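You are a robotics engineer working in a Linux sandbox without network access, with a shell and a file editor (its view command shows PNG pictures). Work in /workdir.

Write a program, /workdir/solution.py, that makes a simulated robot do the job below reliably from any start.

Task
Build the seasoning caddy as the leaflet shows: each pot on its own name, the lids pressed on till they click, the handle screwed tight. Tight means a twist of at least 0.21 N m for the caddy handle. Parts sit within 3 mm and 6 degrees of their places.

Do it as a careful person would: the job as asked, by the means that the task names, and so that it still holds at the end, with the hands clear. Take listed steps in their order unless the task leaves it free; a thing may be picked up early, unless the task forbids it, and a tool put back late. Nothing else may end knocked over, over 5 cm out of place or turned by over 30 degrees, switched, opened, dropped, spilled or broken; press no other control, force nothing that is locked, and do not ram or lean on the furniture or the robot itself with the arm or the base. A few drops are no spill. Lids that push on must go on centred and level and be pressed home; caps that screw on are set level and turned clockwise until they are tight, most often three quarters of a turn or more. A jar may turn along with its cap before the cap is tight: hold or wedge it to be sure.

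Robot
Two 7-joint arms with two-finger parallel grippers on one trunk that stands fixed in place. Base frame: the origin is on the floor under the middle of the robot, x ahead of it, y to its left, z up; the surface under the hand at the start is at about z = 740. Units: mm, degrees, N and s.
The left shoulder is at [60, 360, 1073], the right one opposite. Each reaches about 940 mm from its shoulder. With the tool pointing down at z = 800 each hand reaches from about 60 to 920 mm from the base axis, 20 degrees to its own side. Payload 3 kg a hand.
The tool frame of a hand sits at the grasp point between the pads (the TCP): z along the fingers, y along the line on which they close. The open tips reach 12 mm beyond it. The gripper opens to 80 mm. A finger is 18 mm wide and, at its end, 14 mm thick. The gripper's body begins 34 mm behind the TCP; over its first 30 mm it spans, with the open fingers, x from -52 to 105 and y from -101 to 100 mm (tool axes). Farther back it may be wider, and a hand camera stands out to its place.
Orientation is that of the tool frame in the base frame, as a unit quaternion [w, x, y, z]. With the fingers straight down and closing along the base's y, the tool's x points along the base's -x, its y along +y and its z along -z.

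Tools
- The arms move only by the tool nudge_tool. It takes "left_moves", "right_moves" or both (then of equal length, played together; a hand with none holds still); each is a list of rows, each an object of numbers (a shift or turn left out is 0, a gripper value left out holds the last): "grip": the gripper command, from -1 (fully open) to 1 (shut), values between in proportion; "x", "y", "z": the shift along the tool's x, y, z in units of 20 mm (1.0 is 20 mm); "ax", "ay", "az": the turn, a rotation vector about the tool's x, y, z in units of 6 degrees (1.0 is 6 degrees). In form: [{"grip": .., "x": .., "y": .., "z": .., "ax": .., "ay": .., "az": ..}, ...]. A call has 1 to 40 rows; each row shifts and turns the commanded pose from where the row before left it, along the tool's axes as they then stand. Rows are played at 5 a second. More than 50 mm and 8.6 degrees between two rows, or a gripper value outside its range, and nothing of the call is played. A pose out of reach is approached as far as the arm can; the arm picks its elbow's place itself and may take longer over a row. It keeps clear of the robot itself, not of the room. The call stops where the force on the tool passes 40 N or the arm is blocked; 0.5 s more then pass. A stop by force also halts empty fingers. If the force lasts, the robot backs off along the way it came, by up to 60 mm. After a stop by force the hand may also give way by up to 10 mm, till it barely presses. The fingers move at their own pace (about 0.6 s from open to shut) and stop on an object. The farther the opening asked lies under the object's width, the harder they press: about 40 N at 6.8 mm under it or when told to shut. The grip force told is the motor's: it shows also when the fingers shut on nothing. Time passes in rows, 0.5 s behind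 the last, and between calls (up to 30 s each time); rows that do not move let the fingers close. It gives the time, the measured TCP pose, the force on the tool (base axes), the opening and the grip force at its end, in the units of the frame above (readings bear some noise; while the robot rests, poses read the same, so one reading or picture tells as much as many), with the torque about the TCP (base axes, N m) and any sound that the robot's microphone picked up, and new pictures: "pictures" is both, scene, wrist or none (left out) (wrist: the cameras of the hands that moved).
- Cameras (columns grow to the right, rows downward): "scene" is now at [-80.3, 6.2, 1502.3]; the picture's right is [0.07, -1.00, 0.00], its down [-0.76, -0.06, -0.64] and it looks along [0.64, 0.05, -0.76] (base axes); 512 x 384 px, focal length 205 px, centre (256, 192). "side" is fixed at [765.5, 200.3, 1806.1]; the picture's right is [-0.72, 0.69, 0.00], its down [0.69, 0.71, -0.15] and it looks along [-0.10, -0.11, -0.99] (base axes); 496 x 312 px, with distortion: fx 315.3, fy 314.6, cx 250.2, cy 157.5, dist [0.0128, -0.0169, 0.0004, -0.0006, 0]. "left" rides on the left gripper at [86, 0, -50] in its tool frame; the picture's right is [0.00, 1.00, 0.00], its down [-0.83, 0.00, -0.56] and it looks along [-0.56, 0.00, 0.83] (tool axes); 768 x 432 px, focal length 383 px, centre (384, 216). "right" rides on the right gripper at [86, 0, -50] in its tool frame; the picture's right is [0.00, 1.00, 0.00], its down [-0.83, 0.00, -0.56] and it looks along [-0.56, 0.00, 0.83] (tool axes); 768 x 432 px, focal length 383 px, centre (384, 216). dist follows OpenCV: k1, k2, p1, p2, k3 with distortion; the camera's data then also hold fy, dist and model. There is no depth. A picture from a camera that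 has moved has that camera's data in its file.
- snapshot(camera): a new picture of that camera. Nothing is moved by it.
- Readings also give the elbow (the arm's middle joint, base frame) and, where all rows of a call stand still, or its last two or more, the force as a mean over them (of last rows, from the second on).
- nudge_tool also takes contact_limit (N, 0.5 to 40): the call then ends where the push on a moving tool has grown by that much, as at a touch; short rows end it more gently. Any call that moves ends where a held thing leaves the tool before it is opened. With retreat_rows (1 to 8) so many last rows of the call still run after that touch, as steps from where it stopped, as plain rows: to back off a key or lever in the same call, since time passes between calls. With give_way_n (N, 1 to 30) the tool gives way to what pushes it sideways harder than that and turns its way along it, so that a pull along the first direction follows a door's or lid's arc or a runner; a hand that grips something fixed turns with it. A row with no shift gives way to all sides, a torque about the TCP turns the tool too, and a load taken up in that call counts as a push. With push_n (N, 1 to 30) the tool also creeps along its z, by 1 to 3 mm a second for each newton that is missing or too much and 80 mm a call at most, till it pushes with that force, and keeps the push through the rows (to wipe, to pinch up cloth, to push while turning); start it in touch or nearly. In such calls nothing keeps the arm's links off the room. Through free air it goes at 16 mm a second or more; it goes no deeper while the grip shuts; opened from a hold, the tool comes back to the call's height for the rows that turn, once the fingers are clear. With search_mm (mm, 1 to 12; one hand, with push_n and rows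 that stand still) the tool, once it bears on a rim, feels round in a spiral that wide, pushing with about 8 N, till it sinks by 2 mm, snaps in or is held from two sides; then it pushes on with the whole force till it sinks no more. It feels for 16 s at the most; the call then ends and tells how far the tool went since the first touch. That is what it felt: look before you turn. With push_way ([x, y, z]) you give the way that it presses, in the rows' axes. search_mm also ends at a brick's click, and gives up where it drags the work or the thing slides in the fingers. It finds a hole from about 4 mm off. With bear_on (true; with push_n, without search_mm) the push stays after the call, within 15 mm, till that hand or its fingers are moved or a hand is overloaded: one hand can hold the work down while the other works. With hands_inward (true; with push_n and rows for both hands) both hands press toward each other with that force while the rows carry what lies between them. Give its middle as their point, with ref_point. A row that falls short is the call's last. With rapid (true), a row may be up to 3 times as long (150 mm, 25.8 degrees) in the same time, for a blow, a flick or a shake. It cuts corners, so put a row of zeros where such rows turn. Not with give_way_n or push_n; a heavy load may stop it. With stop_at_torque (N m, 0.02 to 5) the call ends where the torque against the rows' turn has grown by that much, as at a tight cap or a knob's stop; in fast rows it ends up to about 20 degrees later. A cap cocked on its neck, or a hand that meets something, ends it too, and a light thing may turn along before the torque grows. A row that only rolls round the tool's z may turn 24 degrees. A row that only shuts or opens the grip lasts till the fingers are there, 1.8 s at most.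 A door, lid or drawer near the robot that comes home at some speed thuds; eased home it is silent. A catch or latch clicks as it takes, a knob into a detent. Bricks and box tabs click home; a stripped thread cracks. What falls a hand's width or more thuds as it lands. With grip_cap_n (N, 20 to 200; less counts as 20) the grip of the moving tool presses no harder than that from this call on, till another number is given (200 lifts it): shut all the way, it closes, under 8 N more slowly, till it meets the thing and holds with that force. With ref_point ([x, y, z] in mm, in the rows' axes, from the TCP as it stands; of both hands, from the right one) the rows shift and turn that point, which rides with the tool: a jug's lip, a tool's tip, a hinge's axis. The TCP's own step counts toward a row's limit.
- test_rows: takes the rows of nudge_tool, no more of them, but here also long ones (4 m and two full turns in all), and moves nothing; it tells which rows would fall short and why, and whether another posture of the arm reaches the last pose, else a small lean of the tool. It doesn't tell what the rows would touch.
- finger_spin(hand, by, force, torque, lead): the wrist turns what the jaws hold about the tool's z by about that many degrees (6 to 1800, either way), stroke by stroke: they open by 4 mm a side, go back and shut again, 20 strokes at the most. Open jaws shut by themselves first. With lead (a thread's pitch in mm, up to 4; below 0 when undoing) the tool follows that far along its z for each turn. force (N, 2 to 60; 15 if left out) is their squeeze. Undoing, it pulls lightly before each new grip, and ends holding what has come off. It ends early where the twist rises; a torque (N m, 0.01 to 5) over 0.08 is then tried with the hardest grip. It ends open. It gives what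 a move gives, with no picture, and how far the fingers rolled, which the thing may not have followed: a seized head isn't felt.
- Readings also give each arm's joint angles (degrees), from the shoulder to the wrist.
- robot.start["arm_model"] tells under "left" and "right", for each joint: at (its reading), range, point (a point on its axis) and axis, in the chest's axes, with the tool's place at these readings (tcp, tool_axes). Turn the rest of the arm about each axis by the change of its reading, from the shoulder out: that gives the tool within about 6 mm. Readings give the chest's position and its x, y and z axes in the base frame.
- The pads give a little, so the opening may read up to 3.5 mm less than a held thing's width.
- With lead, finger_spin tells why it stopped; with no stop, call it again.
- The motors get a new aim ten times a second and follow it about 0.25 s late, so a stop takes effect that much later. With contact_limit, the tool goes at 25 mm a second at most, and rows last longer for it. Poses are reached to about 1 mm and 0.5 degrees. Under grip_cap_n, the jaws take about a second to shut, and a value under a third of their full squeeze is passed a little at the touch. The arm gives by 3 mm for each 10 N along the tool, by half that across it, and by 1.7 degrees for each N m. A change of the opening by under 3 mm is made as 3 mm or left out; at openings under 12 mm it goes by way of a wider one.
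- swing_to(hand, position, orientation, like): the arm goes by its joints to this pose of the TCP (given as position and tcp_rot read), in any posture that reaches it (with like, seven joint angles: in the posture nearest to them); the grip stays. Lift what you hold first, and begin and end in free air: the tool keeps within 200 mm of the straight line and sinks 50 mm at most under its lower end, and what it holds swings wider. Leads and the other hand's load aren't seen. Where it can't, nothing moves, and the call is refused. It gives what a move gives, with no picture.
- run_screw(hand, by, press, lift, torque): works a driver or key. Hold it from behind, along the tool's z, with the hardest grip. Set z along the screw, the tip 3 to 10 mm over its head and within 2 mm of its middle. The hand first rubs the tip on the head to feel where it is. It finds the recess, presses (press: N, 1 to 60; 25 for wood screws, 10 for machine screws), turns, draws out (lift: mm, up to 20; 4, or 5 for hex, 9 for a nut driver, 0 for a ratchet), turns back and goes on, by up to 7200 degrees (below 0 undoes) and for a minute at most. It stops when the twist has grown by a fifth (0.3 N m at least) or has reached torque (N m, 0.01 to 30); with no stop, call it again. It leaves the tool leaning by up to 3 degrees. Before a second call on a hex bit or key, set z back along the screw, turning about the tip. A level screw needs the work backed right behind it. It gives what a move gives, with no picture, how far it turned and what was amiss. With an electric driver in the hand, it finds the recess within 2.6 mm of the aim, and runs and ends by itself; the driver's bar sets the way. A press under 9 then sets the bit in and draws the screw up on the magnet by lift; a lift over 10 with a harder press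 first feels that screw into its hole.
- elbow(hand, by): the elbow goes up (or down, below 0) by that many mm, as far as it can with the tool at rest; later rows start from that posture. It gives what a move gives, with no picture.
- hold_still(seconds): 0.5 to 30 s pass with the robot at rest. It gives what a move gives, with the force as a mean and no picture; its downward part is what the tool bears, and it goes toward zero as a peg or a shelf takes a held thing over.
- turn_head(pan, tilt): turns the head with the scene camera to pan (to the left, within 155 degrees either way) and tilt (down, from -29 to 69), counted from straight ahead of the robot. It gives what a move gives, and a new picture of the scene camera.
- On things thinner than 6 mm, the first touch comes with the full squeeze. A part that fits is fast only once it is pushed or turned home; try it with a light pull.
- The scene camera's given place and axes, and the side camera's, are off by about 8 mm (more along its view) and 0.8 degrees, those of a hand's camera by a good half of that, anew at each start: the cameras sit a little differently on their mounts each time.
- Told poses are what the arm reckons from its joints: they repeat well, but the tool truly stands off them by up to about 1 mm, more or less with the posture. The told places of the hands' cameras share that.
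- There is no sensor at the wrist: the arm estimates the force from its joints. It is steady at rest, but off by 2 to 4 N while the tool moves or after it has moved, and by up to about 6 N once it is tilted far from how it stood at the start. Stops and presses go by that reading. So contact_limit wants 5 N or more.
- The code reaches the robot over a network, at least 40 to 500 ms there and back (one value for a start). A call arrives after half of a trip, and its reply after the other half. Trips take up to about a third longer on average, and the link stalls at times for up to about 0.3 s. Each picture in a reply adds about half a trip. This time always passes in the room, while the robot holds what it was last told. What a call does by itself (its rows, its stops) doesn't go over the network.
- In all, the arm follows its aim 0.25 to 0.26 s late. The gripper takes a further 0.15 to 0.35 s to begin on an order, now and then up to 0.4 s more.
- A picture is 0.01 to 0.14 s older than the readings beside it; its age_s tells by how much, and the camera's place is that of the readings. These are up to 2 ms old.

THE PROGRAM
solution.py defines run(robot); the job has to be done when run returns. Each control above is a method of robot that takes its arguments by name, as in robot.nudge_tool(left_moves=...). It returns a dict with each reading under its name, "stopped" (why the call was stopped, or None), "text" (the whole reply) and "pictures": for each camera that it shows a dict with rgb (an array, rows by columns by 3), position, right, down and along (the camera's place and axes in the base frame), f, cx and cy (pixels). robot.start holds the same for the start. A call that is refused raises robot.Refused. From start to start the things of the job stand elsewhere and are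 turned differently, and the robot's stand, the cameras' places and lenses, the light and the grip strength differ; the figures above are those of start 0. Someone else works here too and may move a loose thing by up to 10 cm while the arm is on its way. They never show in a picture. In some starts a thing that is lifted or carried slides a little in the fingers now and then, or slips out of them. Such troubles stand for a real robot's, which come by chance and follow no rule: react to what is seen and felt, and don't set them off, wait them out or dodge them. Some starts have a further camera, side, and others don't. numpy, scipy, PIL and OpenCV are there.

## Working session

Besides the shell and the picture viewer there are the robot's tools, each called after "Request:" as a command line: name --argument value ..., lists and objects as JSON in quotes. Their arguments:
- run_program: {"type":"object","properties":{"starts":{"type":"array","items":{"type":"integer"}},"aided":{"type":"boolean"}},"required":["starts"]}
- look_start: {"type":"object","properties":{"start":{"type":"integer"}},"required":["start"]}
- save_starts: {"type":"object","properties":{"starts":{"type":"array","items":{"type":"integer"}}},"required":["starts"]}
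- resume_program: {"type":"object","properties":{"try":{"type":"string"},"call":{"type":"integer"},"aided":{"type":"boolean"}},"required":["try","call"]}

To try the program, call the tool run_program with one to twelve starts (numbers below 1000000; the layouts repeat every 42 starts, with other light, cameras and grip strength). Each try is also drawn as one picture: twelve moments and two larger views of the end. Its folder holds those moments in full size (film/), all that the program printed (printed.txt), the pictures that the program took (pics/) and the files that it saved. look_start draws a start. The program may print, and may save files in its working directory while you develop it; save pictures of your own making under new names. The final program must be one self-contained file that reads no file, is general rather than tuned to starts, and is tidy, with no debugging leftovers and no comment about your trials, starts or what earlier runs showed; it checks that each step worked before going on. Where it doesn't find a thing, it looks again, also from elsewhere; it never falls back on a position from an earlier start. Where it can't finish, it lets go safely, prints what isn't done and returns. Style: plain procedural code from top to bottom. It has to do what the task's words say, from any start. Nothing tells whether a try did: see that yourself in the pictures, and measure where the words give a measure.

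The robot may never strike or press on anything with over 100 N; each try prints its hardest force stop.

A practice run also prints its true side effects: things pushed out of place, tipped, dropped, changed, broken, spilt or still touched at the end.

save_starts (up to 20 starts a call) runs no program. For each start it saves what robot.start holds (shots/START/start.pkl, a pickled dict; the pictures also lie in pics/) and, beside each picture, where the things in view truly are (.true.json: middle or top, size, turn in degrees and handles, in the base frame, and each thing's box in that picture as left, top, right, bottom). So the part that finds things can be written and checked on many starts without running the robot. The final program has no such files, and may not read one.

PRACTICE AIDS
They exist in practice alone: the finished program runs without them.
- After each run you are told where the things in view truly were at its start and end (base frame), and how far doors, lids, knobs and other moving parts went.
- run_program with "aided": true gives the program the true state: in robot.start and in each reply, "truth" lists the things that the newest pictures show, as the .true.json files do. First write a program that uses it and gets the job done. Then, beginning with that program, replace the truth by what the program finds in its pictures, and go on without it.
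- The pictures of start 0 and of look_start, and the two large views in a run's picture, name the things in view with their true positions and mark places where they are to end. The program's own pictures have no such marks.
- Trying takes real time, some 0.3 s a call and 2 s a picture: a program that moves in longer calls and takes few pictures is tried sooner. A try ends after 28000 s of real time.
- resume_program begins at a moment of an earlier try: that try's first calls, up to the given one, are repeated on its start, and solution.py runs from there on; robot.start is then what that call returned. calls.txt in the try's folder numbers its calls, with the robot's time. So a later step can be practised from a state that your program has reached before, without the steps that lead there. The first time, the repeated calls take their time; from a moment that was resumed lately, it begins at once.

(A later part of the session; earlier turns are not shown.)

Request:
run_program --starts '[7,36,2,23]' --aided true

```text
start 7: the program ran to its end; ended at 899 s after 502 calls; force stops 0; side effects: none; picture: runs/017_start7/film.png
truly, at the start (base frame, mm): caddy base middle [720.0, 19.0, 766.0], turned -79.0 degrees; caddy well plate middle [680.0, -270.0, 755.0], turned -90.0 degrees; chilli seasoning pot middle [742.0, 252.0, 775.0], turned 159.0 degrees; sugar seasoning pot middle [526.0, 75.0, 775.0], turned 19.0 degrees; peanut seasoning pot middle [643.0, 265.0, 775.0], turned -122.0 degrees; herb seasoning pot middle [683.0, 364.0, 775.0], turned 95.0 degrees; seasoning pot lid middle [541.0, -194.0, 754.0], turned -179.0 degrees; seasoning pot lid middle [526.0, -104.0, 754.0], turned -7.0 degrees; seasoning pot lid middle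 [817.0, -189.0, 754.0], turned -104.0 degrees; seasoning pot lid middle [852.0, -400.0, 754.0], turned -58.0 degrees; caddy handle middle [651.0, -149.0, 755.0], turned -166.0 degrees; wooden plate rest middle [680.0, -270.0, 747.0], turned -90.0 degrees; wooden peg stand middle [670.0, -405.0, 751.0], turned -90.0 degrees
truly, at the end (base frame, mm): caddy base middle [721.0, 19.0, 766.0], turned -79.0 degrees; caddy well plate middle [721.0, 18.0, 777.0], turned -79.0 degrees; chilli seasoning pot middle [672.0, 51.0, 782.0], turned 140.0 degrees; sugar seasoning pot middle [687.0, -31.0, 782.0], turned 1.0 degrees; peanut seasoning pot middle [753.0, 67.0, 782.0], turned -171.0 degrees; herb seasoning pot middle [771.0, -15.0, 782.0], turned 61.0 degrees; seasoning pot lid middle [753.0, 67.0, 824.0], turned -154.0 degrees; seasoning pot lid middle [771.0, -15.0, 824.0], turned -10.0 degrees; seasoning pot lid middle [687.0, -31.0, 824.0], turned -92.0 degrees; seasoning pot lid middle [672.0, 51.0, 824.0], turned -21.0 degrees; caddy handle middle [651.0, -149.0, 755.0], turned -166.0 degrees; wooden peg stand middle [670.0, -405.0, 751.0], turned -90.0 degrees
Not in place: handle
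cpu 110 views 117 time 899.3 done 9

start 36: the program ran to its end; ended at 805 s after 710 calls; force stops 0; side effects: none; picture: runs/017_start36/film.png
truly, at the start (base frame, mm): caddy base middle [531.0, 8.0, 766.0], turned -114.0 degrees; caddy well plate middle [630.0, -220.0, 755.0], turned -90.0 degrees; chilli seasoning pot middle [655.0, 378.0, 775.0], turned -68.0 degrees; sugar seasoning pot middle [874.0, 308.0, 775.0], turned -37.0 degrees; peanut seasoning pot middle [722.0, 239.0, 775.0], turned -94.0 degrees; herb seasoning pot middle [483.0, 195.0, 775.0], turned 58.0 degrees; seasoning pot lid middle [748.0, -21.0, 754.0], turned 124.0 degrees; seasoning pot lid middle [615.0, 226.0, 754.0], turned 59.0 degrees; seasoning pot lid middle [757.0, -368.0, 754.0], turned 162.0 degrees; seasoning pot lid middle [777.0, -229.0, 754.0], turned 40.0 degrees; caddy handle middle [543.0, -374.0, 754.0], turned 23.0 degrees; wooden plate rest middle [630.0, -220.0, 747.0], turned -90.0 degrees; wooden peg stand middle [620.0, -355.0, 751.0], turned -90.0 degrees
truly, at the end (base frame, mm): caddy base middle [531.0, 8.0, 766.0], turned -114.0 degrees; caddy well plate middle [532.0, 8.0, 777.0], turned -114.0 degrees; chilli seasoning pot middle [511.0, 64.0, 782.0], turned -107.0 degrees; sugar seasoning pot middle [477.0, -14.0, 782.0], turned 0.0 degrees; peanut seasoning pot middle [588.0, 30.0, 782.0], turned -119.0 degrees; herb seasoning pot middle [553.0, -48.0, 782.0], turned 49.0 degrees; seasoning pot lid middle [477.0, -14.0, 824.0], turned 130.0 degrees; seasoning pot lid middle [553.0, -48.0, 824.0], turned 35.0 degrees; seasoning pot lid middle [588.0, 30.0, 824.0], turned -163.0 degrees; seasoning pot lid middle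 [511.0, 64.0, 824.0], turned 61.0 degrees; caddy handle middle [444.0, -232.0, 754.0], turned -42.0 degrees; wooden peg stand middle [620.0, -355.0, 751.0], turned -90.0 degrees; wooden plate rest middle [632.0, -220.0, 747.0], turned -90.0 degrees
Not in place: handle
cpu 57 views 86 time 805.1 done 9

start 2: the program ran to its end; ended at 1028 s after 638 calls; force stops 0; side effects: none; picture: runs/017_start2/film.png
truly, at the start (base frame, mm): caddy base middle [496.0, 19.0, 766.0], turned -67.0 degrees; caddy well plate middle [760.0, -302.0, 741.0], turned -1.0 degrees; chilli seasoning pot middle [798.0, 272.0, 775.0], turned 67.0 degrees; sugar seasoning pot middle [577.0, 328.0, 775.0], turned -81.0 degrees; peanut seasoning pot middle [590.0, 243.0, 775.0], turned 104.0 degrees; herb seasoning pot middle [689.0, 107.0, 775.0], turned -97.0 degrees; seasoning pot lid middle [779.0, 129.0, 754.0], turned -65.0 degrees; seasoning pot lid middle [461.0, 209.0, 754.0], turned -160.0 degrees; seasoning pot lid middle [733.0, -79.0, 754.0], turned 120.0 degrees; seasoning pot lid middle [711.0, 23.0, 754.0], turned -31.0 degrees; caddy handle middle [674.0, -143.0, 760.0], turned 172.0 degrees; wooden plate rest middle [615.0, -210.0, 747.0], turned -97.0 degrees; wooden peg stand middle [620.0, -355.0, 751.0], turned -90.0 degrees
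truly, at the end (base frame, mm): caddy base middle [493.0, 19.0, 766.0], turned -67.0 degrees; caddy well plate middle [493.0, 19.0, 777.0], turned 23.0 degrees; chilli seasoning pot middle [438.0, 40.0, 782.0], turned 44.0 degrees; sugar seasoning pot middle [472.0, -38.0, 782.0], turned -73.0 degrees; peanut seasoning pot middle [515.0, 73.0, 782.0], turned 82.0 degrees; herb seasoning pot middle [548.0, -3.0, 782.0], turned -118.0 degrees; seasoning pot lid middle [472.0, -38.0, 824.0], turned -85.0 degrees; seasoning pot lid middle [515.0, 73.0, 824.0], turned 177.0 degrees; seasoning pot lid middle [733.0, -79.0, 754.0], turned 120.0 degrees; seasoning pot lid middle [548.0, -3.0, 824.0], turned -38.0 degrees; caddy handle middle [680.0, -141.0, 760.0], turned 164.0 degrees; wooden peg stand middle [620.0, -355.0, 751.0], turned -90.0 degrees; wooden plate rest middle [615.0, -209.0, 747.0], turned -97.0 degrees
Not in place: lid 3, handle
cpu 78 views 151 time 1027.8 done 8

start 23: the program ran to its end; ended at 474 s after 293 calls; force stops 2, the hardest at 40 N; side effects: none; picture: runs/017_start23/film.png
truly, at the start (base frame, mm): caddy base middle [801.0, 42.0, 766.0], turned -84.0 degrees; caddy well plate middle [684.0, -168.0, 755.0], turned -89.0 degrees; chilli seasoning pot middle [607.0, 78.0, 775.0], turned -10.0 degrees; sugar seasoning pot middle [757.0, 261.0, 775.0], turned 80.0 degrees; peanut seasoning pot middle [716.0, 437.0, 775.0], turned 157.0 degrees; herb seasoning pot middle [640.0, 180.0, 775.0], turned 88.0 degrees; seasoning pot lid middle [511.0, 29.0, 754.0], turned 148.0 degrees; seasoning pot lid middle [831.0, 362.0, 754.0], turned -48.0 degrees; seasoning pot lid middle [607.0, -22.0, 754.0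], turned -22.0 degrees; seasoning pot lid middle [848.0, -231.0, 754.0], turned 159.0 degrees; caddy handle middle [799.0, -276.0, 754.0], turned 94.0 degrees; wooden plate rest middle [684.0, -168.0, 747.0], turned -89.0 degrees; wooden peg stand middle [715.0, -350.0, 751.0], turned -71.0 degrees
truly, at the end (base frame, mm): caddy base middle [800.0, 42.0, 766.0], turned -85.0 degrees; caddy well plate middle [800.0, 42.0, 777.0], turned -85.0 degrees; chilli seasoning pot middle [607.0, 78.0, 775.0], turned -10.0 degrees; sugar seasoning pot middle [757.0, 261.0, 775.0], turned 80.0 degrees; peanut seasoning pot middle [716.0, 437.0, 775.0], turned 157.0 degrees; herb seasoning pot middle [640.0, 180.0, 775.0], turned 88.0 degrees; seasoning pot lid middle [511.0, 29.0, 754.0], turned 148.0 degrees; seasoning pot lid middle [831.0, 362.0, 754.0], turned -48.0 degrees; seasoning pot lid middle [607.0, -22.0, 754.0], turned -22.0 degrees; seasoning pot lid middle [848.0, -231.0, 754.0], turned 159.0 degrees; caddy handle middle [799.0, -276.0, 754.0], turned 94.0 degrees
Not in place: plate, herb pot, peanut pot, chilli pot, sugar pot, lid 1, lid 2, lid 3, lid 4, handle
cpu 77 views 77 time 474.4 done 0
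```

```bash
cd /workdir; ls dev runs | head -150
```

```text
dev:
build.sh
c1.py
c2.py
cal36.npy
data.py
ed.py
g1.py
g2.py
g3.py
hooks.py
lib0.py
m.png
m1.png
ml.py
mont.py
mp.py
ov.py
ov2.py
p1_vision.py
p2_find.py
p3_motion.py
p4_steps.py
t1.py
t2.py
t3.py
t4.py
t5.py
v0.py
vt.py

runs:
004_start0
005_start36
006_start36
007_start36
008_start36
009_start36
010_start36
011_start36
012_start36
013_start36
014_start15
014_start2
014_start23
014_start25
014_start29
014_start7
014_start8
014_start9
015_start7
016_start7
017_start2
017_start23
017_start36
017_start7
```

```bash
cd /workdir/dev; cat p1_vision.py p2_find.py
```

```text
"""Build the seasoning caddy: well plate, four pots, four lids, handle.

Lengths are in mm and angles in degrees. A pose is a 4x4 matrix; the frame of a
part has its origin in the middle of its underside and z along its axis.
"""
import cv2
import numpy as np
from scipy.ndimage import gaussian_filter, map_coordinates
from scipy.optimize import least_squares
from scipy.spatial.transform import Rotation

TABLE = 740.0
SIDE = {"left": 1, "right": -1}
OTHER = {"left": "right", "right": "left"}
QUARTERS = [(1, 1), (-1, 1), (-1, -1), (1, -1)]
POTS = ["herb pot", "peanut pot", "chilli pot", "sugar pot"]  # in the order of QUARTERS
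LIDS = ["lid 1", "lid 2", "lid 3", "lid 4"]
WELL_OFFSET, WELL_RADIUS, PIN_OFFSET = 42.0, 27.75, 73.0

# Log colour ratios (red/green, green/blue), counted from those of the table.
COLOURS = {"table": (0, 0), "grey": (-0.61, -0.12), "green": (-0.95, 0.56),
           "yellow": (-0.37, 0.6), "red": (0.35, 0.07), "wood": (-0.17, 0.28)}
FILLING = dict(zip(POTS, ["green", "yellow", "red", "grey"]))

# Rounded boxes: x, y, bottom, top, half length, half width, corner radius.
SOLIDS = {
    "base": [(0, 0, 0, 6.5, 84, 84, 10), (0, 0, 0, 36, 7.5, 7.5, 7.5), (0, 0, 0, 52, 3, 3, 3)]
    + [(i * PIN_OFFSET, j * PIN_OFFSET, 0, 43, 5.3, 5.3, 5.3) for i, j in QUARTERS],
    "plate": [(0, 0, 0, 3, 84, 84, 10)],
    "pot": [(0, 0, 0, 70, 27, 27, 27)],
    "lid": [(0, 0, 0, 12, 27, 27, 27), (0, 0, 0, 28, 7.5, 7.5, 7.5)],
    "handle": [(0, 0, 0, 2, 12, 12, 12), (0, 0, 0, 115, 5, 5, 5), (0, 0, 92, 112, 16, 16, 16)],
    "leaflet": [(70, 0, -100, 300, 70, 214, 0)],
    "wall": [(0, 0, 0, 2000, 2000, 100, 0)],
    "palm": [(0, 0, -110, -34, 22, 102, 8), (-37, 0, -110, -58, 15, 35, 4),
             (85, 0, -85, -36, 20, 48, 6), (45, 0, -95, -55, 25, 25, 4),
             (0, 0, -260, -110, 58, 58, 58)],
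}

# Height of the grasp point on a part, the width there, and the opening to come in with.
GRIP = {"base": (0, 0, 0), "plate": (3, 64.5, 80), "pot": (58, 54, 78), "lid": (25, 15, 38),
        "handle": (103, 31, 54)}

arms = {}  # per hand: commanded pose, camera correction, latest readings, what it holds
things = {}  # pose of each thing that has been found
done = set()  # names of the parts that are in their places
seen = {}  # the latest survey
link = {}  # the robot, its latest readings and the clicks it has heard


# ---------------------------------------------------------------- geometry

def pose(position=(0, 0, 0), yaw=0.0, pitch=0.0, roll=0.0):
    """Pose turned by yaw about z; a positive pitch tips its z axis back from its x axis."""
    result = np.eye(4)
    result[:3, :3] = Rotation.from_euler("ZYX", [yaw, -pitch, roll], degrees=True).as_matrix()
    result[:3, 3] = position
    return result


def tool_pose(position, yaw=0.0, pitch=0.0, roll=0.0):
    """Fingers down, camera behind them as seen along yaw; pitch leans the fingers ahead."""
    return pose(position, yaw, pitch, roll) @ np.diag([-1.0, 1, -1, 1])


def small_step(values):
    """Pose made of a shift and a rotation vector."""
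    result = np.eye(4)
    result[:3, :3] = Rotation.from_rotvec(values[3:], degrees=True).as_matrix()
    result[:3, 3] = values[:3]
    return result


def step_between(first, second):
    """Shift and rotation vector from one pose to another, along the axes of the first."""
    step = np.linalg.inv(first) @ second
    return np.r_[step[:3, 3], Rotation.from_matrix(step[:3, :3]).as_rotvec(degrees=True)]


def shifted(frame, x=0.0, y=0.0, z=0.0):
    return pose((x, y, z)) @ frame


def transform(frame, points):
    return points @ frame[:3, :3].T + frame[:3, 3]


def unit(vectors):
    return vectors / (np.linalg.norm(vectors, axis=-1, keepdims=True) + 1e-9)


def heading(vector):
    return np.degrees(np.arctan2(vector[1], vector[0]))


def tilt(frame):
    return np.degrees(np.arccos(np.clip(frame[2, 2], -1, 1)))


def lying(frame):
    return 50 < tilt(frame) < 130


def kind(name):
    return next(key for key in SOLIDS if key in name)


def finger_solids(gap):
    return [(0, side * (gap / 2 + thick / 2), bottom, top, half, thick / 2, 2)
            for side in (1, -1)
            for bottom, top, half, thick in ((0, 12, 9, 16), (-12, 0, 10, 22), (-34, -12, 11, 28))]


def solid_distance(points, solids):
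    """Signed distance from points to the nearest of some rounded boxes."""
    nearest = np.full(points.shape[:-1], np.inf)
    for x, y, bottom, top, length, width, radius in solids:
        dx = abs(points[..., 0] - x) - length + radius
        dy = abs(points[..., 1] - y) - width + radius
        flat = np.hypot(dx.clip(0), dy.clip(0)) + np.maximum(dx, dy).clip(None, 0) - radius
        dz = abs(points[..., 2] - (top + bottom) / 2) - (top - bottom) / 2
        gap = np.hypot(flat.clip(0), dz.clip(0)) + np.maximum(flat, dz).clip(None, 0)
        nearest = np.minimum(nearest, gap)
    return nearest


def distance(points, scene):
    """Signed distance from points to the nearest of some things, given as {name: pose}."""
    nearest = np.full(points.shape[:-1], np.inf)
    for name, frame in scene.items():
        local = transform(np.linalg.inv(frame), points)
        gap = solid_distance(local, SOLIDS[kind(name)])
        if name == "plate":
            from_well = np.linalg.norm(abs(local[..., :2]) - WELL_OFFSET, axis=-1)
            gap = np.maximum(gap, WELL_RADIUS - from_well)
        nearest = np.minimum(nearest, gap)
    return nearest


def skin(solids):
    """Points on the surface of some rounded boxes."""
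    points = []
    for solid in solids:
        x, y, bottom, top, length, width, radius = solid
        spans = (-length, length), (-width, width), (bottom, top)
        axes = [np.linspace(low, high, int((high - low) / 13) + 2) for low, high in spans]
        grid = np.stack(np.meshgrid(*axes), -1).reshape(-1, 3)
        inner = np.array([length, width]) - radius
        core = grid[:, :2].clip(-inner, inner)
        beyond = grid[:, :2] - core
        reach = np.linalg.norm(beyond, axis=1, keepdims=True).clip(None, radius)
        grid[:, :2] = core + unit(beyond) * reach + (x, y)
        points.append(grid[solid_distance(grid, [solid]) > -1])
    return np.vstack(points)


# ---------------------------------------------------------------- pictures

def make_view(hand, picture, tool, gap):
    """A hand camera's picture with its pose, colour classes and edge channels."""
    rgb = picture["rgb"].astype(np.float32)
    soft = cv2.GaussianBlur(rgb, (0, 0), 0.8) + 4
    chroma = np.log(soft[..., :2] / soft[..., 1:])
    reddish = chroma[..., 0] > 0.42
    table = arms[hand].setdefault("table colour", np.median(chroma[reddish], axis=0))
    likeness = {name: np.exp(-((chroma - table - centre) ** 2).sum(2) / 0.034)
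                for name, centre in COLOURS.items()}
    total = sum(likeness.values()) + 0.02
    colours = {name: (value / total).astype(np.float32) for name, value in likeness.items()}
    level = np.median(soft[..., 0][reddish]) if reddish.any() else 128.0
    colours["black"] = colours["grey"] * (4 - 4.5 * soft[..., 0] / level).clip(0, 1)
    steel = rgb[..., 2] - rgb[..., 0] * np.exp(-table.sum())
    wood = rgb[..., 1] - rgb[..., 2] * np.exp(table[1] + 0.3)
    camera = np.eye(4)
    axes = np.column_stack([picture["right"], picture["down"], picture["along"]])
    camera[:3, :3] = Rotation.from_matrix(axes).as_matrix()
    camera[:3, 3] = picture["position"]
    channels = np.array([steel, 2 * wood], np.float32) * 100 / level
    return {"hand": hand, "tool": tool, "gap": gap, "told": camera, "f": picture["f"],
            "centre": np.array([picture["cx"], picture["cy"]]) - 0.5, "colours": colours,
            "size": np.array(rgb.shape[1::-1]),
            "slopes": np.array([gaussian_filter(channels, (0, 1, 1), order)
                                for order in ((0, 0, 1), (0, 1, 0))])}


def camera_pose(view):
    return view["told"] @ arms[view["hand"]]["correction"]


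def project(view, points):
    local = transform(np.linalg.inv(camera_pose(view)), points)
    return view["f"] * local[..., :2] / local[..., 2:].clip(1) + view["centre"]


# ---------------------------------------------------------------- measuring by edges

def ring(radius, z, centre=(0, 0), sense=1, tube=0.0, end=0, channel=0):
    """Edge samples: point, tangent (material on its left), tube radius, end, channel."""
    angles = np.linspace(0, 2 * np.pi, int(np.clip(2.5 * radius, 10, 64)), endpoint=False)
    return [(centre[0] + radius * np.cos(a), centre[1] + radius * np.sin(a), z,
             -sense * np.sin(a), sense * np.cos(a), 0, tube, end, channel) for a in angles]


def square(half, z):
    return [(half * i - t * j, half * j + t * i, z, -j, i, 0, 0, 0, 0)
            for i, j in ((1, 0), (0, 1), (-1, 0), (0, -1)) for t in np.linspace(-62, 62, 32)]


def shaft(radius, bottom, top, channel=0):
    return [(0, 0, z, 0, 0, sense, radius, 0, channel)
            for sense in (1, -1) for z in np.arange(bottom, top, 2.0)]


def rounded_end(radius, z, tube, end, channel=0):
    return [row for sense in (1, -1)
            for row in ring(radius - tube, z - end * tube, (0, 0), sense, tube, end, channel)]


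def holes(radius, z, offset, quarters=QUARTERS):
    return [row for i, j in quarters for row in ring(radius, z, (i * offset, j * offset), -1)]


KNOB = shaft(15.8, 94, 111, 1) + rounded_end(15.8, 116, 5, 1, 1)
EDGES = {
    "base": holes(26.2, 7, WELL_OFFSET, QUARTERS[:3]) + square(83.3, 7),
    "plate": holes(WELL_RADIUS, 3, WELL_OFFSET) + holes(3.3, 3, PIN_OFFSET) + square(84, 3),
    "pot": ring(25.6, 68.9, tube=1.5) + ring(25.6, 68.9, sense=-1, tube=1.5),
    "lid": ring(26.65, 9.4),
    "handle": ring(12, 2) + KNOB + rounded_end(15.8, 91.5, 2, -1, 1),
    "lying handle": shaft(4.2, 22, 84) + KNOB + rounded_end(12, 0, 1.5, -1),
}


def outline(name, frame, view, scene):
    """The part's edges that this view shows: points, outward directions (part frame), channels."""
    edges = np.array(EDGES[("lying " if lying(frame) else "") + kind(name)], float)
    eye = camera_pose(view)[:3, 3]
    rays = transform(np.linalg.inv(frame), eye) - edges[:, :3]
    outward = unit(np.cross(edges[:, 3:6], rays))
    points = edges[:, :3] + outward * edges[:, 6:7]
    on_hull = ((outward[:, :2] * edges[:, :2]).sum(1) > 0) & (outward[:, 2] * edges[:, 7] > 0)
    pixels = project(view, transform(frame, points))
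    keep = ((edges[:, 7] == 0) | on_hull) & ((pixels > 6) & (pixels < view["size"] - 7)).all(1)
    points, outward, channels = points[keep], outward[keep], edges[keep, 8].astype(int)
    start = transform(frame, points + 1.5 * outward)
    sight = start[:, None] + np.linspace(0.015, 0.9, 90)[:, None] * (eye - start)[:, None]
    blockers = {other: place for other, place in scene.items()
                if other != name and kind(other) not in ("wall", "leaflet")}
    if kind(name) in ("base", "handle"):
        blockers[name] = frame
    in_tool = transform(np.linalg.inv(view["tool"]), sight)
    free = np.minimum(distance(sight, blockers),
                      solid_distance(in_tool, finger_solids(view["gap"]))).min(1) > 0
    return points[free], outward[free], channels[free]


def edge_strength(slopes, channels, pixels, normals):
    """How steeply the picture falls along the normals at pixels of shape (edges, places, 2)."""
    where = [np.broadcast_to(channels[:, None], pixels.shape[:2]), pixels[..., 1], pixels[..., 0]]
    return -sum(map_coordinates(slope, where, order=1) * normals[:, axis, None]
                for axis, slope in enumerate(slopes))


def match_edges(name, frame, view, scene, window, search):
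    """Pair outline points with edges of the picture, after a shift of up to search mm."""
    points, outward, channels = outline(name, frame, view, scene)
    pixels = project(view, transform(frame, points))
    across = project(view, transform(frame, points + outward)) - pixels
    normals = unit(across)
    if search and len(points):
        steps = np.linspace(-search, search, 31) * np.median(np.linalg.norm(across, axis=1))
        shifts = np.stack(np.meshgrid(steps, steps), -1).reshape(-1, 2)
        blurred = gaussian_filter(view["slopes"], (0, 0, 2, 2))
        votes = edge_strength(blurred, channels, pixels[:, None] + shifts, normals)
        pixels = pixels + shifts[np.tanh(votes / 2).sum(0).argmax()]
    offsets = np.arange(-window, window + 0.1, 0.25)
    probes = pixels[:, None] + offsets[:, None] * normals[:, None]
    strength = edge_strength(view["slopes"], channels, probes, normals).clip(0)
    peak = (strength * np.exp(-(offsets / window) ** 2)).argmax(1)
    hump = strength ** 4 * (abs(offsets - offsets[peak, None]) < 1.6)
    found = pixels + normals * (hump @ offsets / (hump.sum(1) + 1e-9))[:, None]
    return points, found, normals, np.tanh(strength[np.arange(len(peak)), peak] / 3)


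def measure(name, guess, views, scene, spread, search=8.0):
    """Fit a part's outline to views. spread: how far its shifts and turns may be off.

    Gives the pose and the share of the visible outline that lies on edges of the pictures.
    """
    pivot = pose((0, 0, GRIP[kind(name)][0]))

    def placed(trial):
        return guess @ pivot @ small_step(trial) @ np.linalg.inv(pivot)

    def misses(trial):
        frame = placed(trial)
        return np.concatenate([((project(view, transform(frame, points)) - found) * normals).sum(1)
                               for view, (points, found, normals, _) in zip(views, matches)])

    def residuals(trial):
        softened = np.arcsinh(misses(trial) * 8 / window)
        return np.r_[weight * softened * np.sqrt(40 / len(weight)), trial / spread]

    values = np.zeros(6)
    for window, shift in ((8, search), (5, 0), (3, 0), (3, 0)):
        matches = [match_edges(name, placed(values), view, scene, window, shift) for view in views]
        weight = np.concatenate([match[3] for match in matches])
        if len(weight) < 20:
            return guess, 0.0
        values = least_squares(residuals, values, method="lm", max_nfev=150).x
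    return placed(values), np.mean((abs(misses(values)) < 1.5) & (weight > 0.4))


# ---------------------------------------------------------------- finding things

CELL = 2.5
MAP = np.stack(np.meshgrid(np.arange(240, 1100, CELL), np.arange(-800, 800, CELL), indexing="ij"), -1)


def layer(colour, z):
    """Map of how much a colour shows at a height over the table, as a mean over the survey."""
    if z not in seen["pixels"]:
        points = np.dstack([MAP, np.full(MAP.shape[:2], TABLE + z)])
        seen["pixels"][z] = [project(view, points).astype(np.float32) for view in seen["views"]]
    if (colour, z) not in seen["layers"]:
        total, count = 0.0, 1e-3
        for view, pixels in zip(seen["views"], seen["pixels"][z]):
            share = pixels / view["size"]
            shown = ((share > 0) & (share < 0.997)).all(2) & (
                (share[..., 1] < 0.75) | (abs(share[..., 0] - 0.5) < 0.13))
            value = cv2.remap(view["colours"][colour], pixels, None, cv2.INTER_LINEAR)
            total, count = total + value * shown, count + shown
        seen["layers"][colour, z] = (total / count).astype(np.float32)
    return seen["layers"][colour, z]


def patch(inner, outer, x=0.0, y=0.0):
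    grid = np.stack(np.meshgrid(*[np.arange(-outer, outer + 0.1, 1.25)] * 2), -1).reshape(-1, 2)
    radius = np.linalg.norm(grid, axis=1)
    return grid[(radius >= inner) & (radius <= outer)] + (x, y)


def strip(x_from, x_to, y_from, y_to):
    grid = np.meshgrid(np.arange(x_from, x_to + 0.1, 1.25), np.arange(y_from, y_to + 0.1, 1.25))
    return np.stack(grid, -1).reshape(-1, 2)


def best_match(pattern, yaws, taken=None, room=0.0):
    """Place and score of a pattern of (colour, height, points, share expected there).

    A share below zero asks for any other colour. The place keeps room from what is taken.
    """
    allowed = 1.0
    if taken:
        allowed = distance(np.dstack([MAP, np.full(MAP.shape[:2], TABLE + 3)]), taken) > room
    best = (-1.0, None)
    for yaw in yaws:
        parts = []
        for colour, z, points, share in pattern:
            cells = np.rint(points @ pose(yaw=yaw)[:2, :2].T / CELL).astype(int)
            half = abs(cells).max()
            kernel = np.zeros((2 * half + 1,) * 2, np.float32)
            np.add.at(kernel, tuple((cells + half).T), 1 / len(cells))
            mean = cv2.filter2D(layer(colour, z), -1, kernel, borderType=cv2.BORDER_CONSTANT)
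            parts.append(mean / share if share > 0 else (1 - mean) / -share)
        score = (np.min(parts, axis=0) + np.mean(parts, axis=0)) / 2 * allowed
        cell = np.unravel_index(score.argmax(), score.shape)
        if score[cell] > best[0]:
            best = (score[cell], pose((*MAP[cell], TABLE), yaw))
    return best


def find_base():
    discs = [(FILLING[pot], 7, patch(17, 25, i * WELL_OFFSET, j * WELL_OFFSET), 0.8)
             for pot, (i, j) in zip(POTS, QUARTERS)]
    cross = np.vstack([strip(-80, 80, -12, 12), strip(-12, 12, -80, 80)])
    return best_match(discs + [("grey", 7, cross, 1)], range(0, 360, 6))


def find_plate(taken):
    wells = np.vstack([patch(0, 26, i * WELL_OFFSET, j * WELL_OFFSET) for i, j in QUARTERS])
    sheet = strip(-81, 81, -81, 81)
    sheet = sheet[np.linalg.norm(abs(sheet) - WELL_OFFSET, axis=1) > 30]
    around = strip(-94, 94, -94, 94)
    around = around[abs(around).max(1) > 87]
    matches = []
    for z in (3, 12, 17):
        score, frame = best_match([("grey", z, sheet, 1), ("grey", z, wells, -1),
                                   ("grey", z, around, -1)], range(0, 90, 5), taken, 40)
        matches.append((score, shifted(frame, z=z - 3)))
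    return max(matches, key=lambda match: match[0])


def find_pot(name, taken):
    return best_match([("grey", 69, patch(24.5, 26.5), 0.8), ("grey", 69, patch(30, 34), -0.9),
                       (FILLING[name], 53, patch(0, 13), 0.9)], [0], taken, 15)


def find_lid(taken):
    return best_match([("grey", 9, patch(12, 25), 1), ("grey", 9, patch(30, 35), -1),
                       ("black", 22, patch(0, 5), 1)], [0], taken, 15)


def find_lying_handle(taken):
    beside = np.vstack([strip(-80, -20, 10, 15), strip(-80, -20, -15, -10)])
    score, frame = best_match([("wood", 16, strip(-13, 13, -13, 13), 0.85),
                               ("grey", 16, strip(-95, -18, -3, 3), 0.8), ("grey", 16, beside, -1),
                               ("wood", 16, patch(25, 30), -0.9)], range(0, 360, 5), taken, 0)
    return score, frame @ pose((-102, 0, 12), pitch=-87.7)


def find_leaflet():
    sides = np.vstack([strip(-2, 6, 217, 225), strip(-2, 6, -225, -217)])
    score, frame = best_match([("grey", 3, strip(4, 16, -200, 200), 1), ("grey", 3, sides, -1),
                               ("grey", 3, strip(-14, -4, -200, 200), -1)], range(-12, 13, 2))
    return score, frame @ pose(pitch=-27)


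def find_walls():
    """Whatever lies beyond the table's left and right edges counts as a wall."""
    on_table = (layer("table", 3) + layer("red", 3))[(MAP[:, 0, 0] > 520) & (MAP[:, 0, 0] < 850)]
    across = MAP[0, on_table.mean(0) > 0.6, 1]
    if len(across):
        things["left wall"] = pose((0, across.max() + 100, 0))
        things["right wall"] = pose((0, across.min() - 100, 0))


def find_standing_handle(taken):
    return best_match([("wood", 110, patch(0, 14), 0.7), ("wood", 98, patch(0, 14), 0.8),
                       ("wood", 104, patch(30, 36), -0.9), ("grey", 3, patch(8, 11), 0.5)],
                      [0], taken, 10)


def find_caddy(former):
    """The base with the plate on it, turned about as it was."""
    sheet = strip(-81, 81, -81, 81)
    sheet = sheet[np.linalg.norm(abs(sheet) - WELL_OFFSET, axis=1) > 30]
    around = strip(-100, 100, -100, 100)
    around = around[abs(around).max(1) > 88]
    return best_match([("grey", 39, sheet, 0.9), ("grey", 39, around, -0.8)],
                      heading(former[:2, 0]) + np.arange(-40, 41, 5))
```

```bash
cd /workdir/dev; cat p3_motion.py
```

```text
# ---------------------------------------------------------------- moving

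def command(control, **arguments):
    reply = getattr(link["robot"], control)(**arguments)
    link["readings"] = reply
    heard = str(reply.get("heard", ""))
    link["clicks"] += "snap" in heard or "click" in heard
    return reply


def reading(hand, name):
    return link["readings"][f"{hand}_{name}"]


def tool(hand):
    w, x, y, z = reading(hand, "tcp_rot")
    frame = pose(reading(hand, "position"))
    frame[:3, :3] = Rotation.from_quat([x, y, z, w]).as_matrix()
    return frame


def from_shoulder(hand, frame):
    """From the arm's shoulder to where the tool's axis meets the wrist."""
    return frame[:3, 3] - 207 * frame[:3, 2] - (60, 360 * SIDE[hand], 1073)


def stretch(hand, frame):
    """Distance from shoulder to wrist joint; the straight arm measures 719."""
    line = from_shoulder(hand, frame)
    along = line @ frame[:3, 2]
    return np.hypot(np.linalg.norm(line - along * frame[:3, 2]) - 88, along)


def coordinates(hand, frame):
    """x, y, z, yaw, pitch, roll of a tool pose, the yaw counted within the wrist's range."""
    upright = Rotation.from_matrix(frame[:3, :3] @ np.diag([-1.0, 1, -1]))
    yaw, pitch, roll = upright.as_euler("ZYX", degrees=True)
    middle = heading(from_shoulder(hand, frame)) - 45 * SIDE[hand]
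    return np.r_[frame[:3, 3], (yaw - middle + 180) % 360 - 180 + middle, -pitch, roll]


def path(hand, start, goal, stride, turn):
    """Tool poses from start to goal, at most stride mm and turn degrees apart."""
    first, last = coordinates(hand, start), coordinates(hand, goal)
    change = last - first
    count = int(max(np.linalg.norm(change[:3]) / stride, np.linalg.norm(change[3:]) / turn)) + 1
    return [tool_pose(place[:3], *place[3:]) for place in np.linspace(first, last, count + 1)]


def rows_along(poses):
    steps = [step_between(*pair) / (20, 20, 20, 6, 6, 6) for pair in zip(poses, poses[1:])]
    return [dict(zip(("x", "y", "z", "ax", "ay", "az"), step.tolist())) for step in steps]


def move(hand, goal, stride=35.0, turn=7.5, **limits):
    """Take the tool straight to a pose. Gives the reason if it was stopped on the way."""
    arm = arms[hand]
    rows = rows_along(path(hand, arm["aim"], goal, stride, turn))
    for first in range(0, len(rows), 40):
        stopped = command("nudge_tool", **{hand + "_moves": rows[first:first + 40]}, **limits)["stopped"]
        if stopped:
            arm["aim"] = tool(hand)
            return stopped
    miss = step_between(goal, tool(hand))
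    arm["aim"] = goal @ small_step(miss * (0.4 if np.linalg.norm(miss[:3]) < 2 else 1))
    return None


def move_exactly(hand, goal):
    for _ in range(3):
        move(hand, goal, 20)
        miss = step_between(goal, tool(hand))
        if np.linalg.norm(miss[:3]) < 0.35 and np.linalg.norm(miss[3:]) < 0.15:
            break


def rise(hand, by, stride=15.0):
    move(hand, shifted(arms[hand]["aim"], z=by), stride)


def set_fingers(hand, opening, **limits):
    command("nudge_tool", **{hand + "_moves": [{"grip": 1 - opening / 40}]}, **limits)
    return reading(hand, "finger_gap")


def hand_points(opening, held=None):
    """Surface points of the hand, and of a part (name, pose) that it holds, in the tool frame."""
    points = [PALM, skin(finger_solids(opening))]
    if held:
        points.append(transform(held[1], skin(SOLIDS[kind(held[0])])))
    return np.vstack(points)


def others(*names):
    return {name: frame for name, frame in things.items() if name not in names}


def travel(hand, goal):
    """Go to a pose high enough to pass over everything, the other arm parked."""
    arm = arms[hand]
    if not arm.get("parking"):
        park(OTHER[hand])
    arm["parked"] = False
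    points = hand_points(reading(hand, "finger_gap"), arm["held"])
    scene = others(arm["held"][0]) if arm["held"] else things
    start = arm["aim"]
    way = path(hand, start, goal, 25, 12)
    lowest = min((points @ frame[2, :3]).min() for frame in way)
    height = max(start[2, 3], goal[2, 3], TABLE + 84 - lowest)
    swept = np.vstack([transform(shifted(frame, z=-frame[2, 3]), points) for frame in way])
    scene = {name: frame for name, frame in scene.items() if kind(name) != "wall"}
    while height < 1120 and distance(swept + (0, 0, height), scene).min() < 9:
        height += 10
    stride = 25 if arm["held"] else 40
    for waypoint in (shifted(start, z=height - start[2, 3]), shifted(goal, z=height - goal[2, 3]), goal):
        if abs(step_between(arm["aim"], waypoint)).max() > 1.5 and move(hand, waypoint, stride):
            return False
    return True


def park(hand):
    arm = arms[hand]
    if not arm.get("parked"):
        arm["parking"] = True
        travel(hand, tool_pose((400, 400 * SIDE[hand], 1075), 0, -10))
        arm["parking"], arm["parked"] = False, True


def look(hand):
    picture = link["robot"].snapshot(camera=hand)["pictures"][hand]
    return make_view(hand, picture, tool(hand), reading(hand, "finger_gap"))


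PALM = skin(SOLIDS["palm"])


# ---------------------------------------------------------------- planning

LEANS = {"plate": (0, 8, 16), "pot": (0, 10, 20, 30), "lid": (0, 10, 20), "handle": (0, 6, 12)}


def grasp(name, spin, pitch):
    """The tool's pose in the frame of a part that it holds."""
    return tool_pose((0, 0, GRIP[kind(name)][0]), spin, pitch)


def above_table(frame):
    """The tool pose, raised if the finger tips would be under the table's top."""
    tips = transform(frame, np.array([[x, y, 12] for x in (-8, 8) for y in (-30, 30)]))
    return shifted(frame, z=max(0.0, TABLE - tips[:, 2].min()))


def posture_cost(hand, frame):
    """How awkward a tool pose is for an arm; infinite if it is out of its range."""
    lean = 180 - tilt(frame)
    reach = stretch(hand, frame)
    twist = coordinates(hand, frame)[3] - heading(from_shoulder(hand, frame))
    if (lean > 62 or not 225 < reach < 712 or abs(twist + 45 * SIDE[hand]) > 142
            or frame[1, 3] * SIDE[hand] < -240):
        return np.inf
    return lean / 2 + lean ** 2 / 60 + max(0, reach - 670) ** 2 / 60 + abs(twist) / 30


def hand_places(hand, name, frame, pitch, opening):
    """The best spins, with their costs, at which the hand has room on a part at a pose."""
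    if name == "plate":
        spins = range(45, 360, 90)
    elif tilt(frame) > 20:
        spins = heading(frame[2, :2]) + np.array([0, 180])
    else:
        spins = range(0, 360, 15)
    poses = {spin: above_table(frame @ grasp(name, spin, pitch)) for spin in spins}
    ranked = sorted((posture_cost(hand, poses[spin]), spin) for spin in spins)
    points, places = hand_points(opening), []
    scene = {other: place for other, place in others(name).items()
             if kind(other) in ("wall", "leaflet")
             or np.linalg.norm(place[:2, 3] - frame[:2, 3]) < 330}
    for cost, spin in ranked:
        if cost == np.inf or sum(place[0] <= cost for place in places) >= 3:
            break
        placed = transform(poses[spin], points)
        room = min(distance(placed, scene).min(), placed[:len(PALM), 2].min() - TABLE - 14)
        if room > 1.5:
            places.append((cost + max(0, 12 - room) ** 2 / 4, spin))
    return sorted(places)[:3]


def carries(name, source, target, leans):
    """Ways to carry a part, cheapest first: cost, hand, pitch, spin at source, spin at target."""
    _, width, opening = GRIP[kind(name)]
    ways = []
    for hand in SIDE:
        for pitch in {sign * lean for lean in leans for sign in (1, -1)}:
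            picks = hand_places(hand, name, source, pitch, opening)
            drops = hand_places(hand, name, target, pitch, width + 10) if picks else []
            ways += [(pick[0] + drop[0], hand, pitch, pick[1], drop[1])
                     for pick in picks for drop in drops]
    return sorted(ways)


def arm_can_follow(name, source, target, way):
    _, hand, pitch, pick_spin, drop_spin = way
    park(OTHER[hand])
    pick = above_table(source @ grasp(name, pick_spin, pitch))
    drop = above_table(target @ grasp(name, drop_spin, pitch))
    high = [shifted(frame, z=max(80, TABLE + 170 - frame[2, 3])) for frame in (pick, drop)]
    poses = [arms[hand]["aim"]]
    for goal in (high[0], pick, high[0], high[1], drop):
        poses += path(hand, poses[-1], goal, 200, 30)[1:]
    reply = link["robot"].test_rows(**{hand + "_moves": rows_along(poses)[:40]})
    return not any("fall short" in key for key in reply)


def choose_carry(name, source, target, leans):
    for way in carries(name, source, target, leans)[:8]:
        if arm_can_follow(name, source, target, way):
            return way
    return None


def free_spots(name, size):
    """Places on the bare table with this much room around them, the handiest first."""
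    bare = (layer("table", 3) + layer("red", 3) > 0.6).astype(np.uint8)
    room = cv2.distanceTransform(bare, cv2.DIST_L2, 5)[::12, ::12].ravel() * CELL
    spots = MAP[::12, ::12].reshape(-1, 2)
    points = np.c_[spots, np.full(len(spots), TABLE + 3)]
    room = np.minimum(room, distance(points, others(name))) - size
    detour = sum(np.linalg.norm(spots - things[end][:2, 3], axis=1) for end in (name, "base"))
    cost = detour / 4 + abs(spots[:, 0] - 520) / 2 + abs(spots[:, 1]) / 3 + 2 * (50 - room).clip(0)
    return [spots[index] for index in np.argsort(cost) if room[index] > 10]


def choose_set_down(name, target):
    """A carry to a place on the table from where the part can go on to its target."""
    source = things[name]
    leans = (0, 10, 20, 30)
    size = {"plate": 120, "pot": 45, "lid": 35, "handle": 35}[kind(name)]
    tipped = lying(source)
    for spot in free_spots(name, size)[:40]:
        place = pose((*spot, TABLE), heading(spot) + 45 if name == "plate" else 0)
        if target is None or carries(name, place, target, LEANS[kind(name)]):
            way = choose_carry(name, source, place, (42, 50, 58) if tipped else leans)
            if way:
                return place, way
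    return choose_lay_down(name) if tipped else None


def choose_lay_down(name):
    """A carry that leaves a lying part lying, its top toward an arm."""
    source = things[name]
    length = GRIP[kind(name)][0]
    axis_height = 12 if name == "handle" else 27
    for spot in free_spots(name, length * 0.7 + 15)[:20]:
        toward = heading((60, 360 * np.sign(spot[1] or 1)) - spot)
        place = pose((*spot, TABLE), toward) @ pose((-length / 2, 0, axis_height),
                                                    pitch=-87.7 if name == "handle" else -90)
        way = choose_carry(name, source, place, (60, 75, 90, 105, 120))
        if way:
            return place, way
    return None
```

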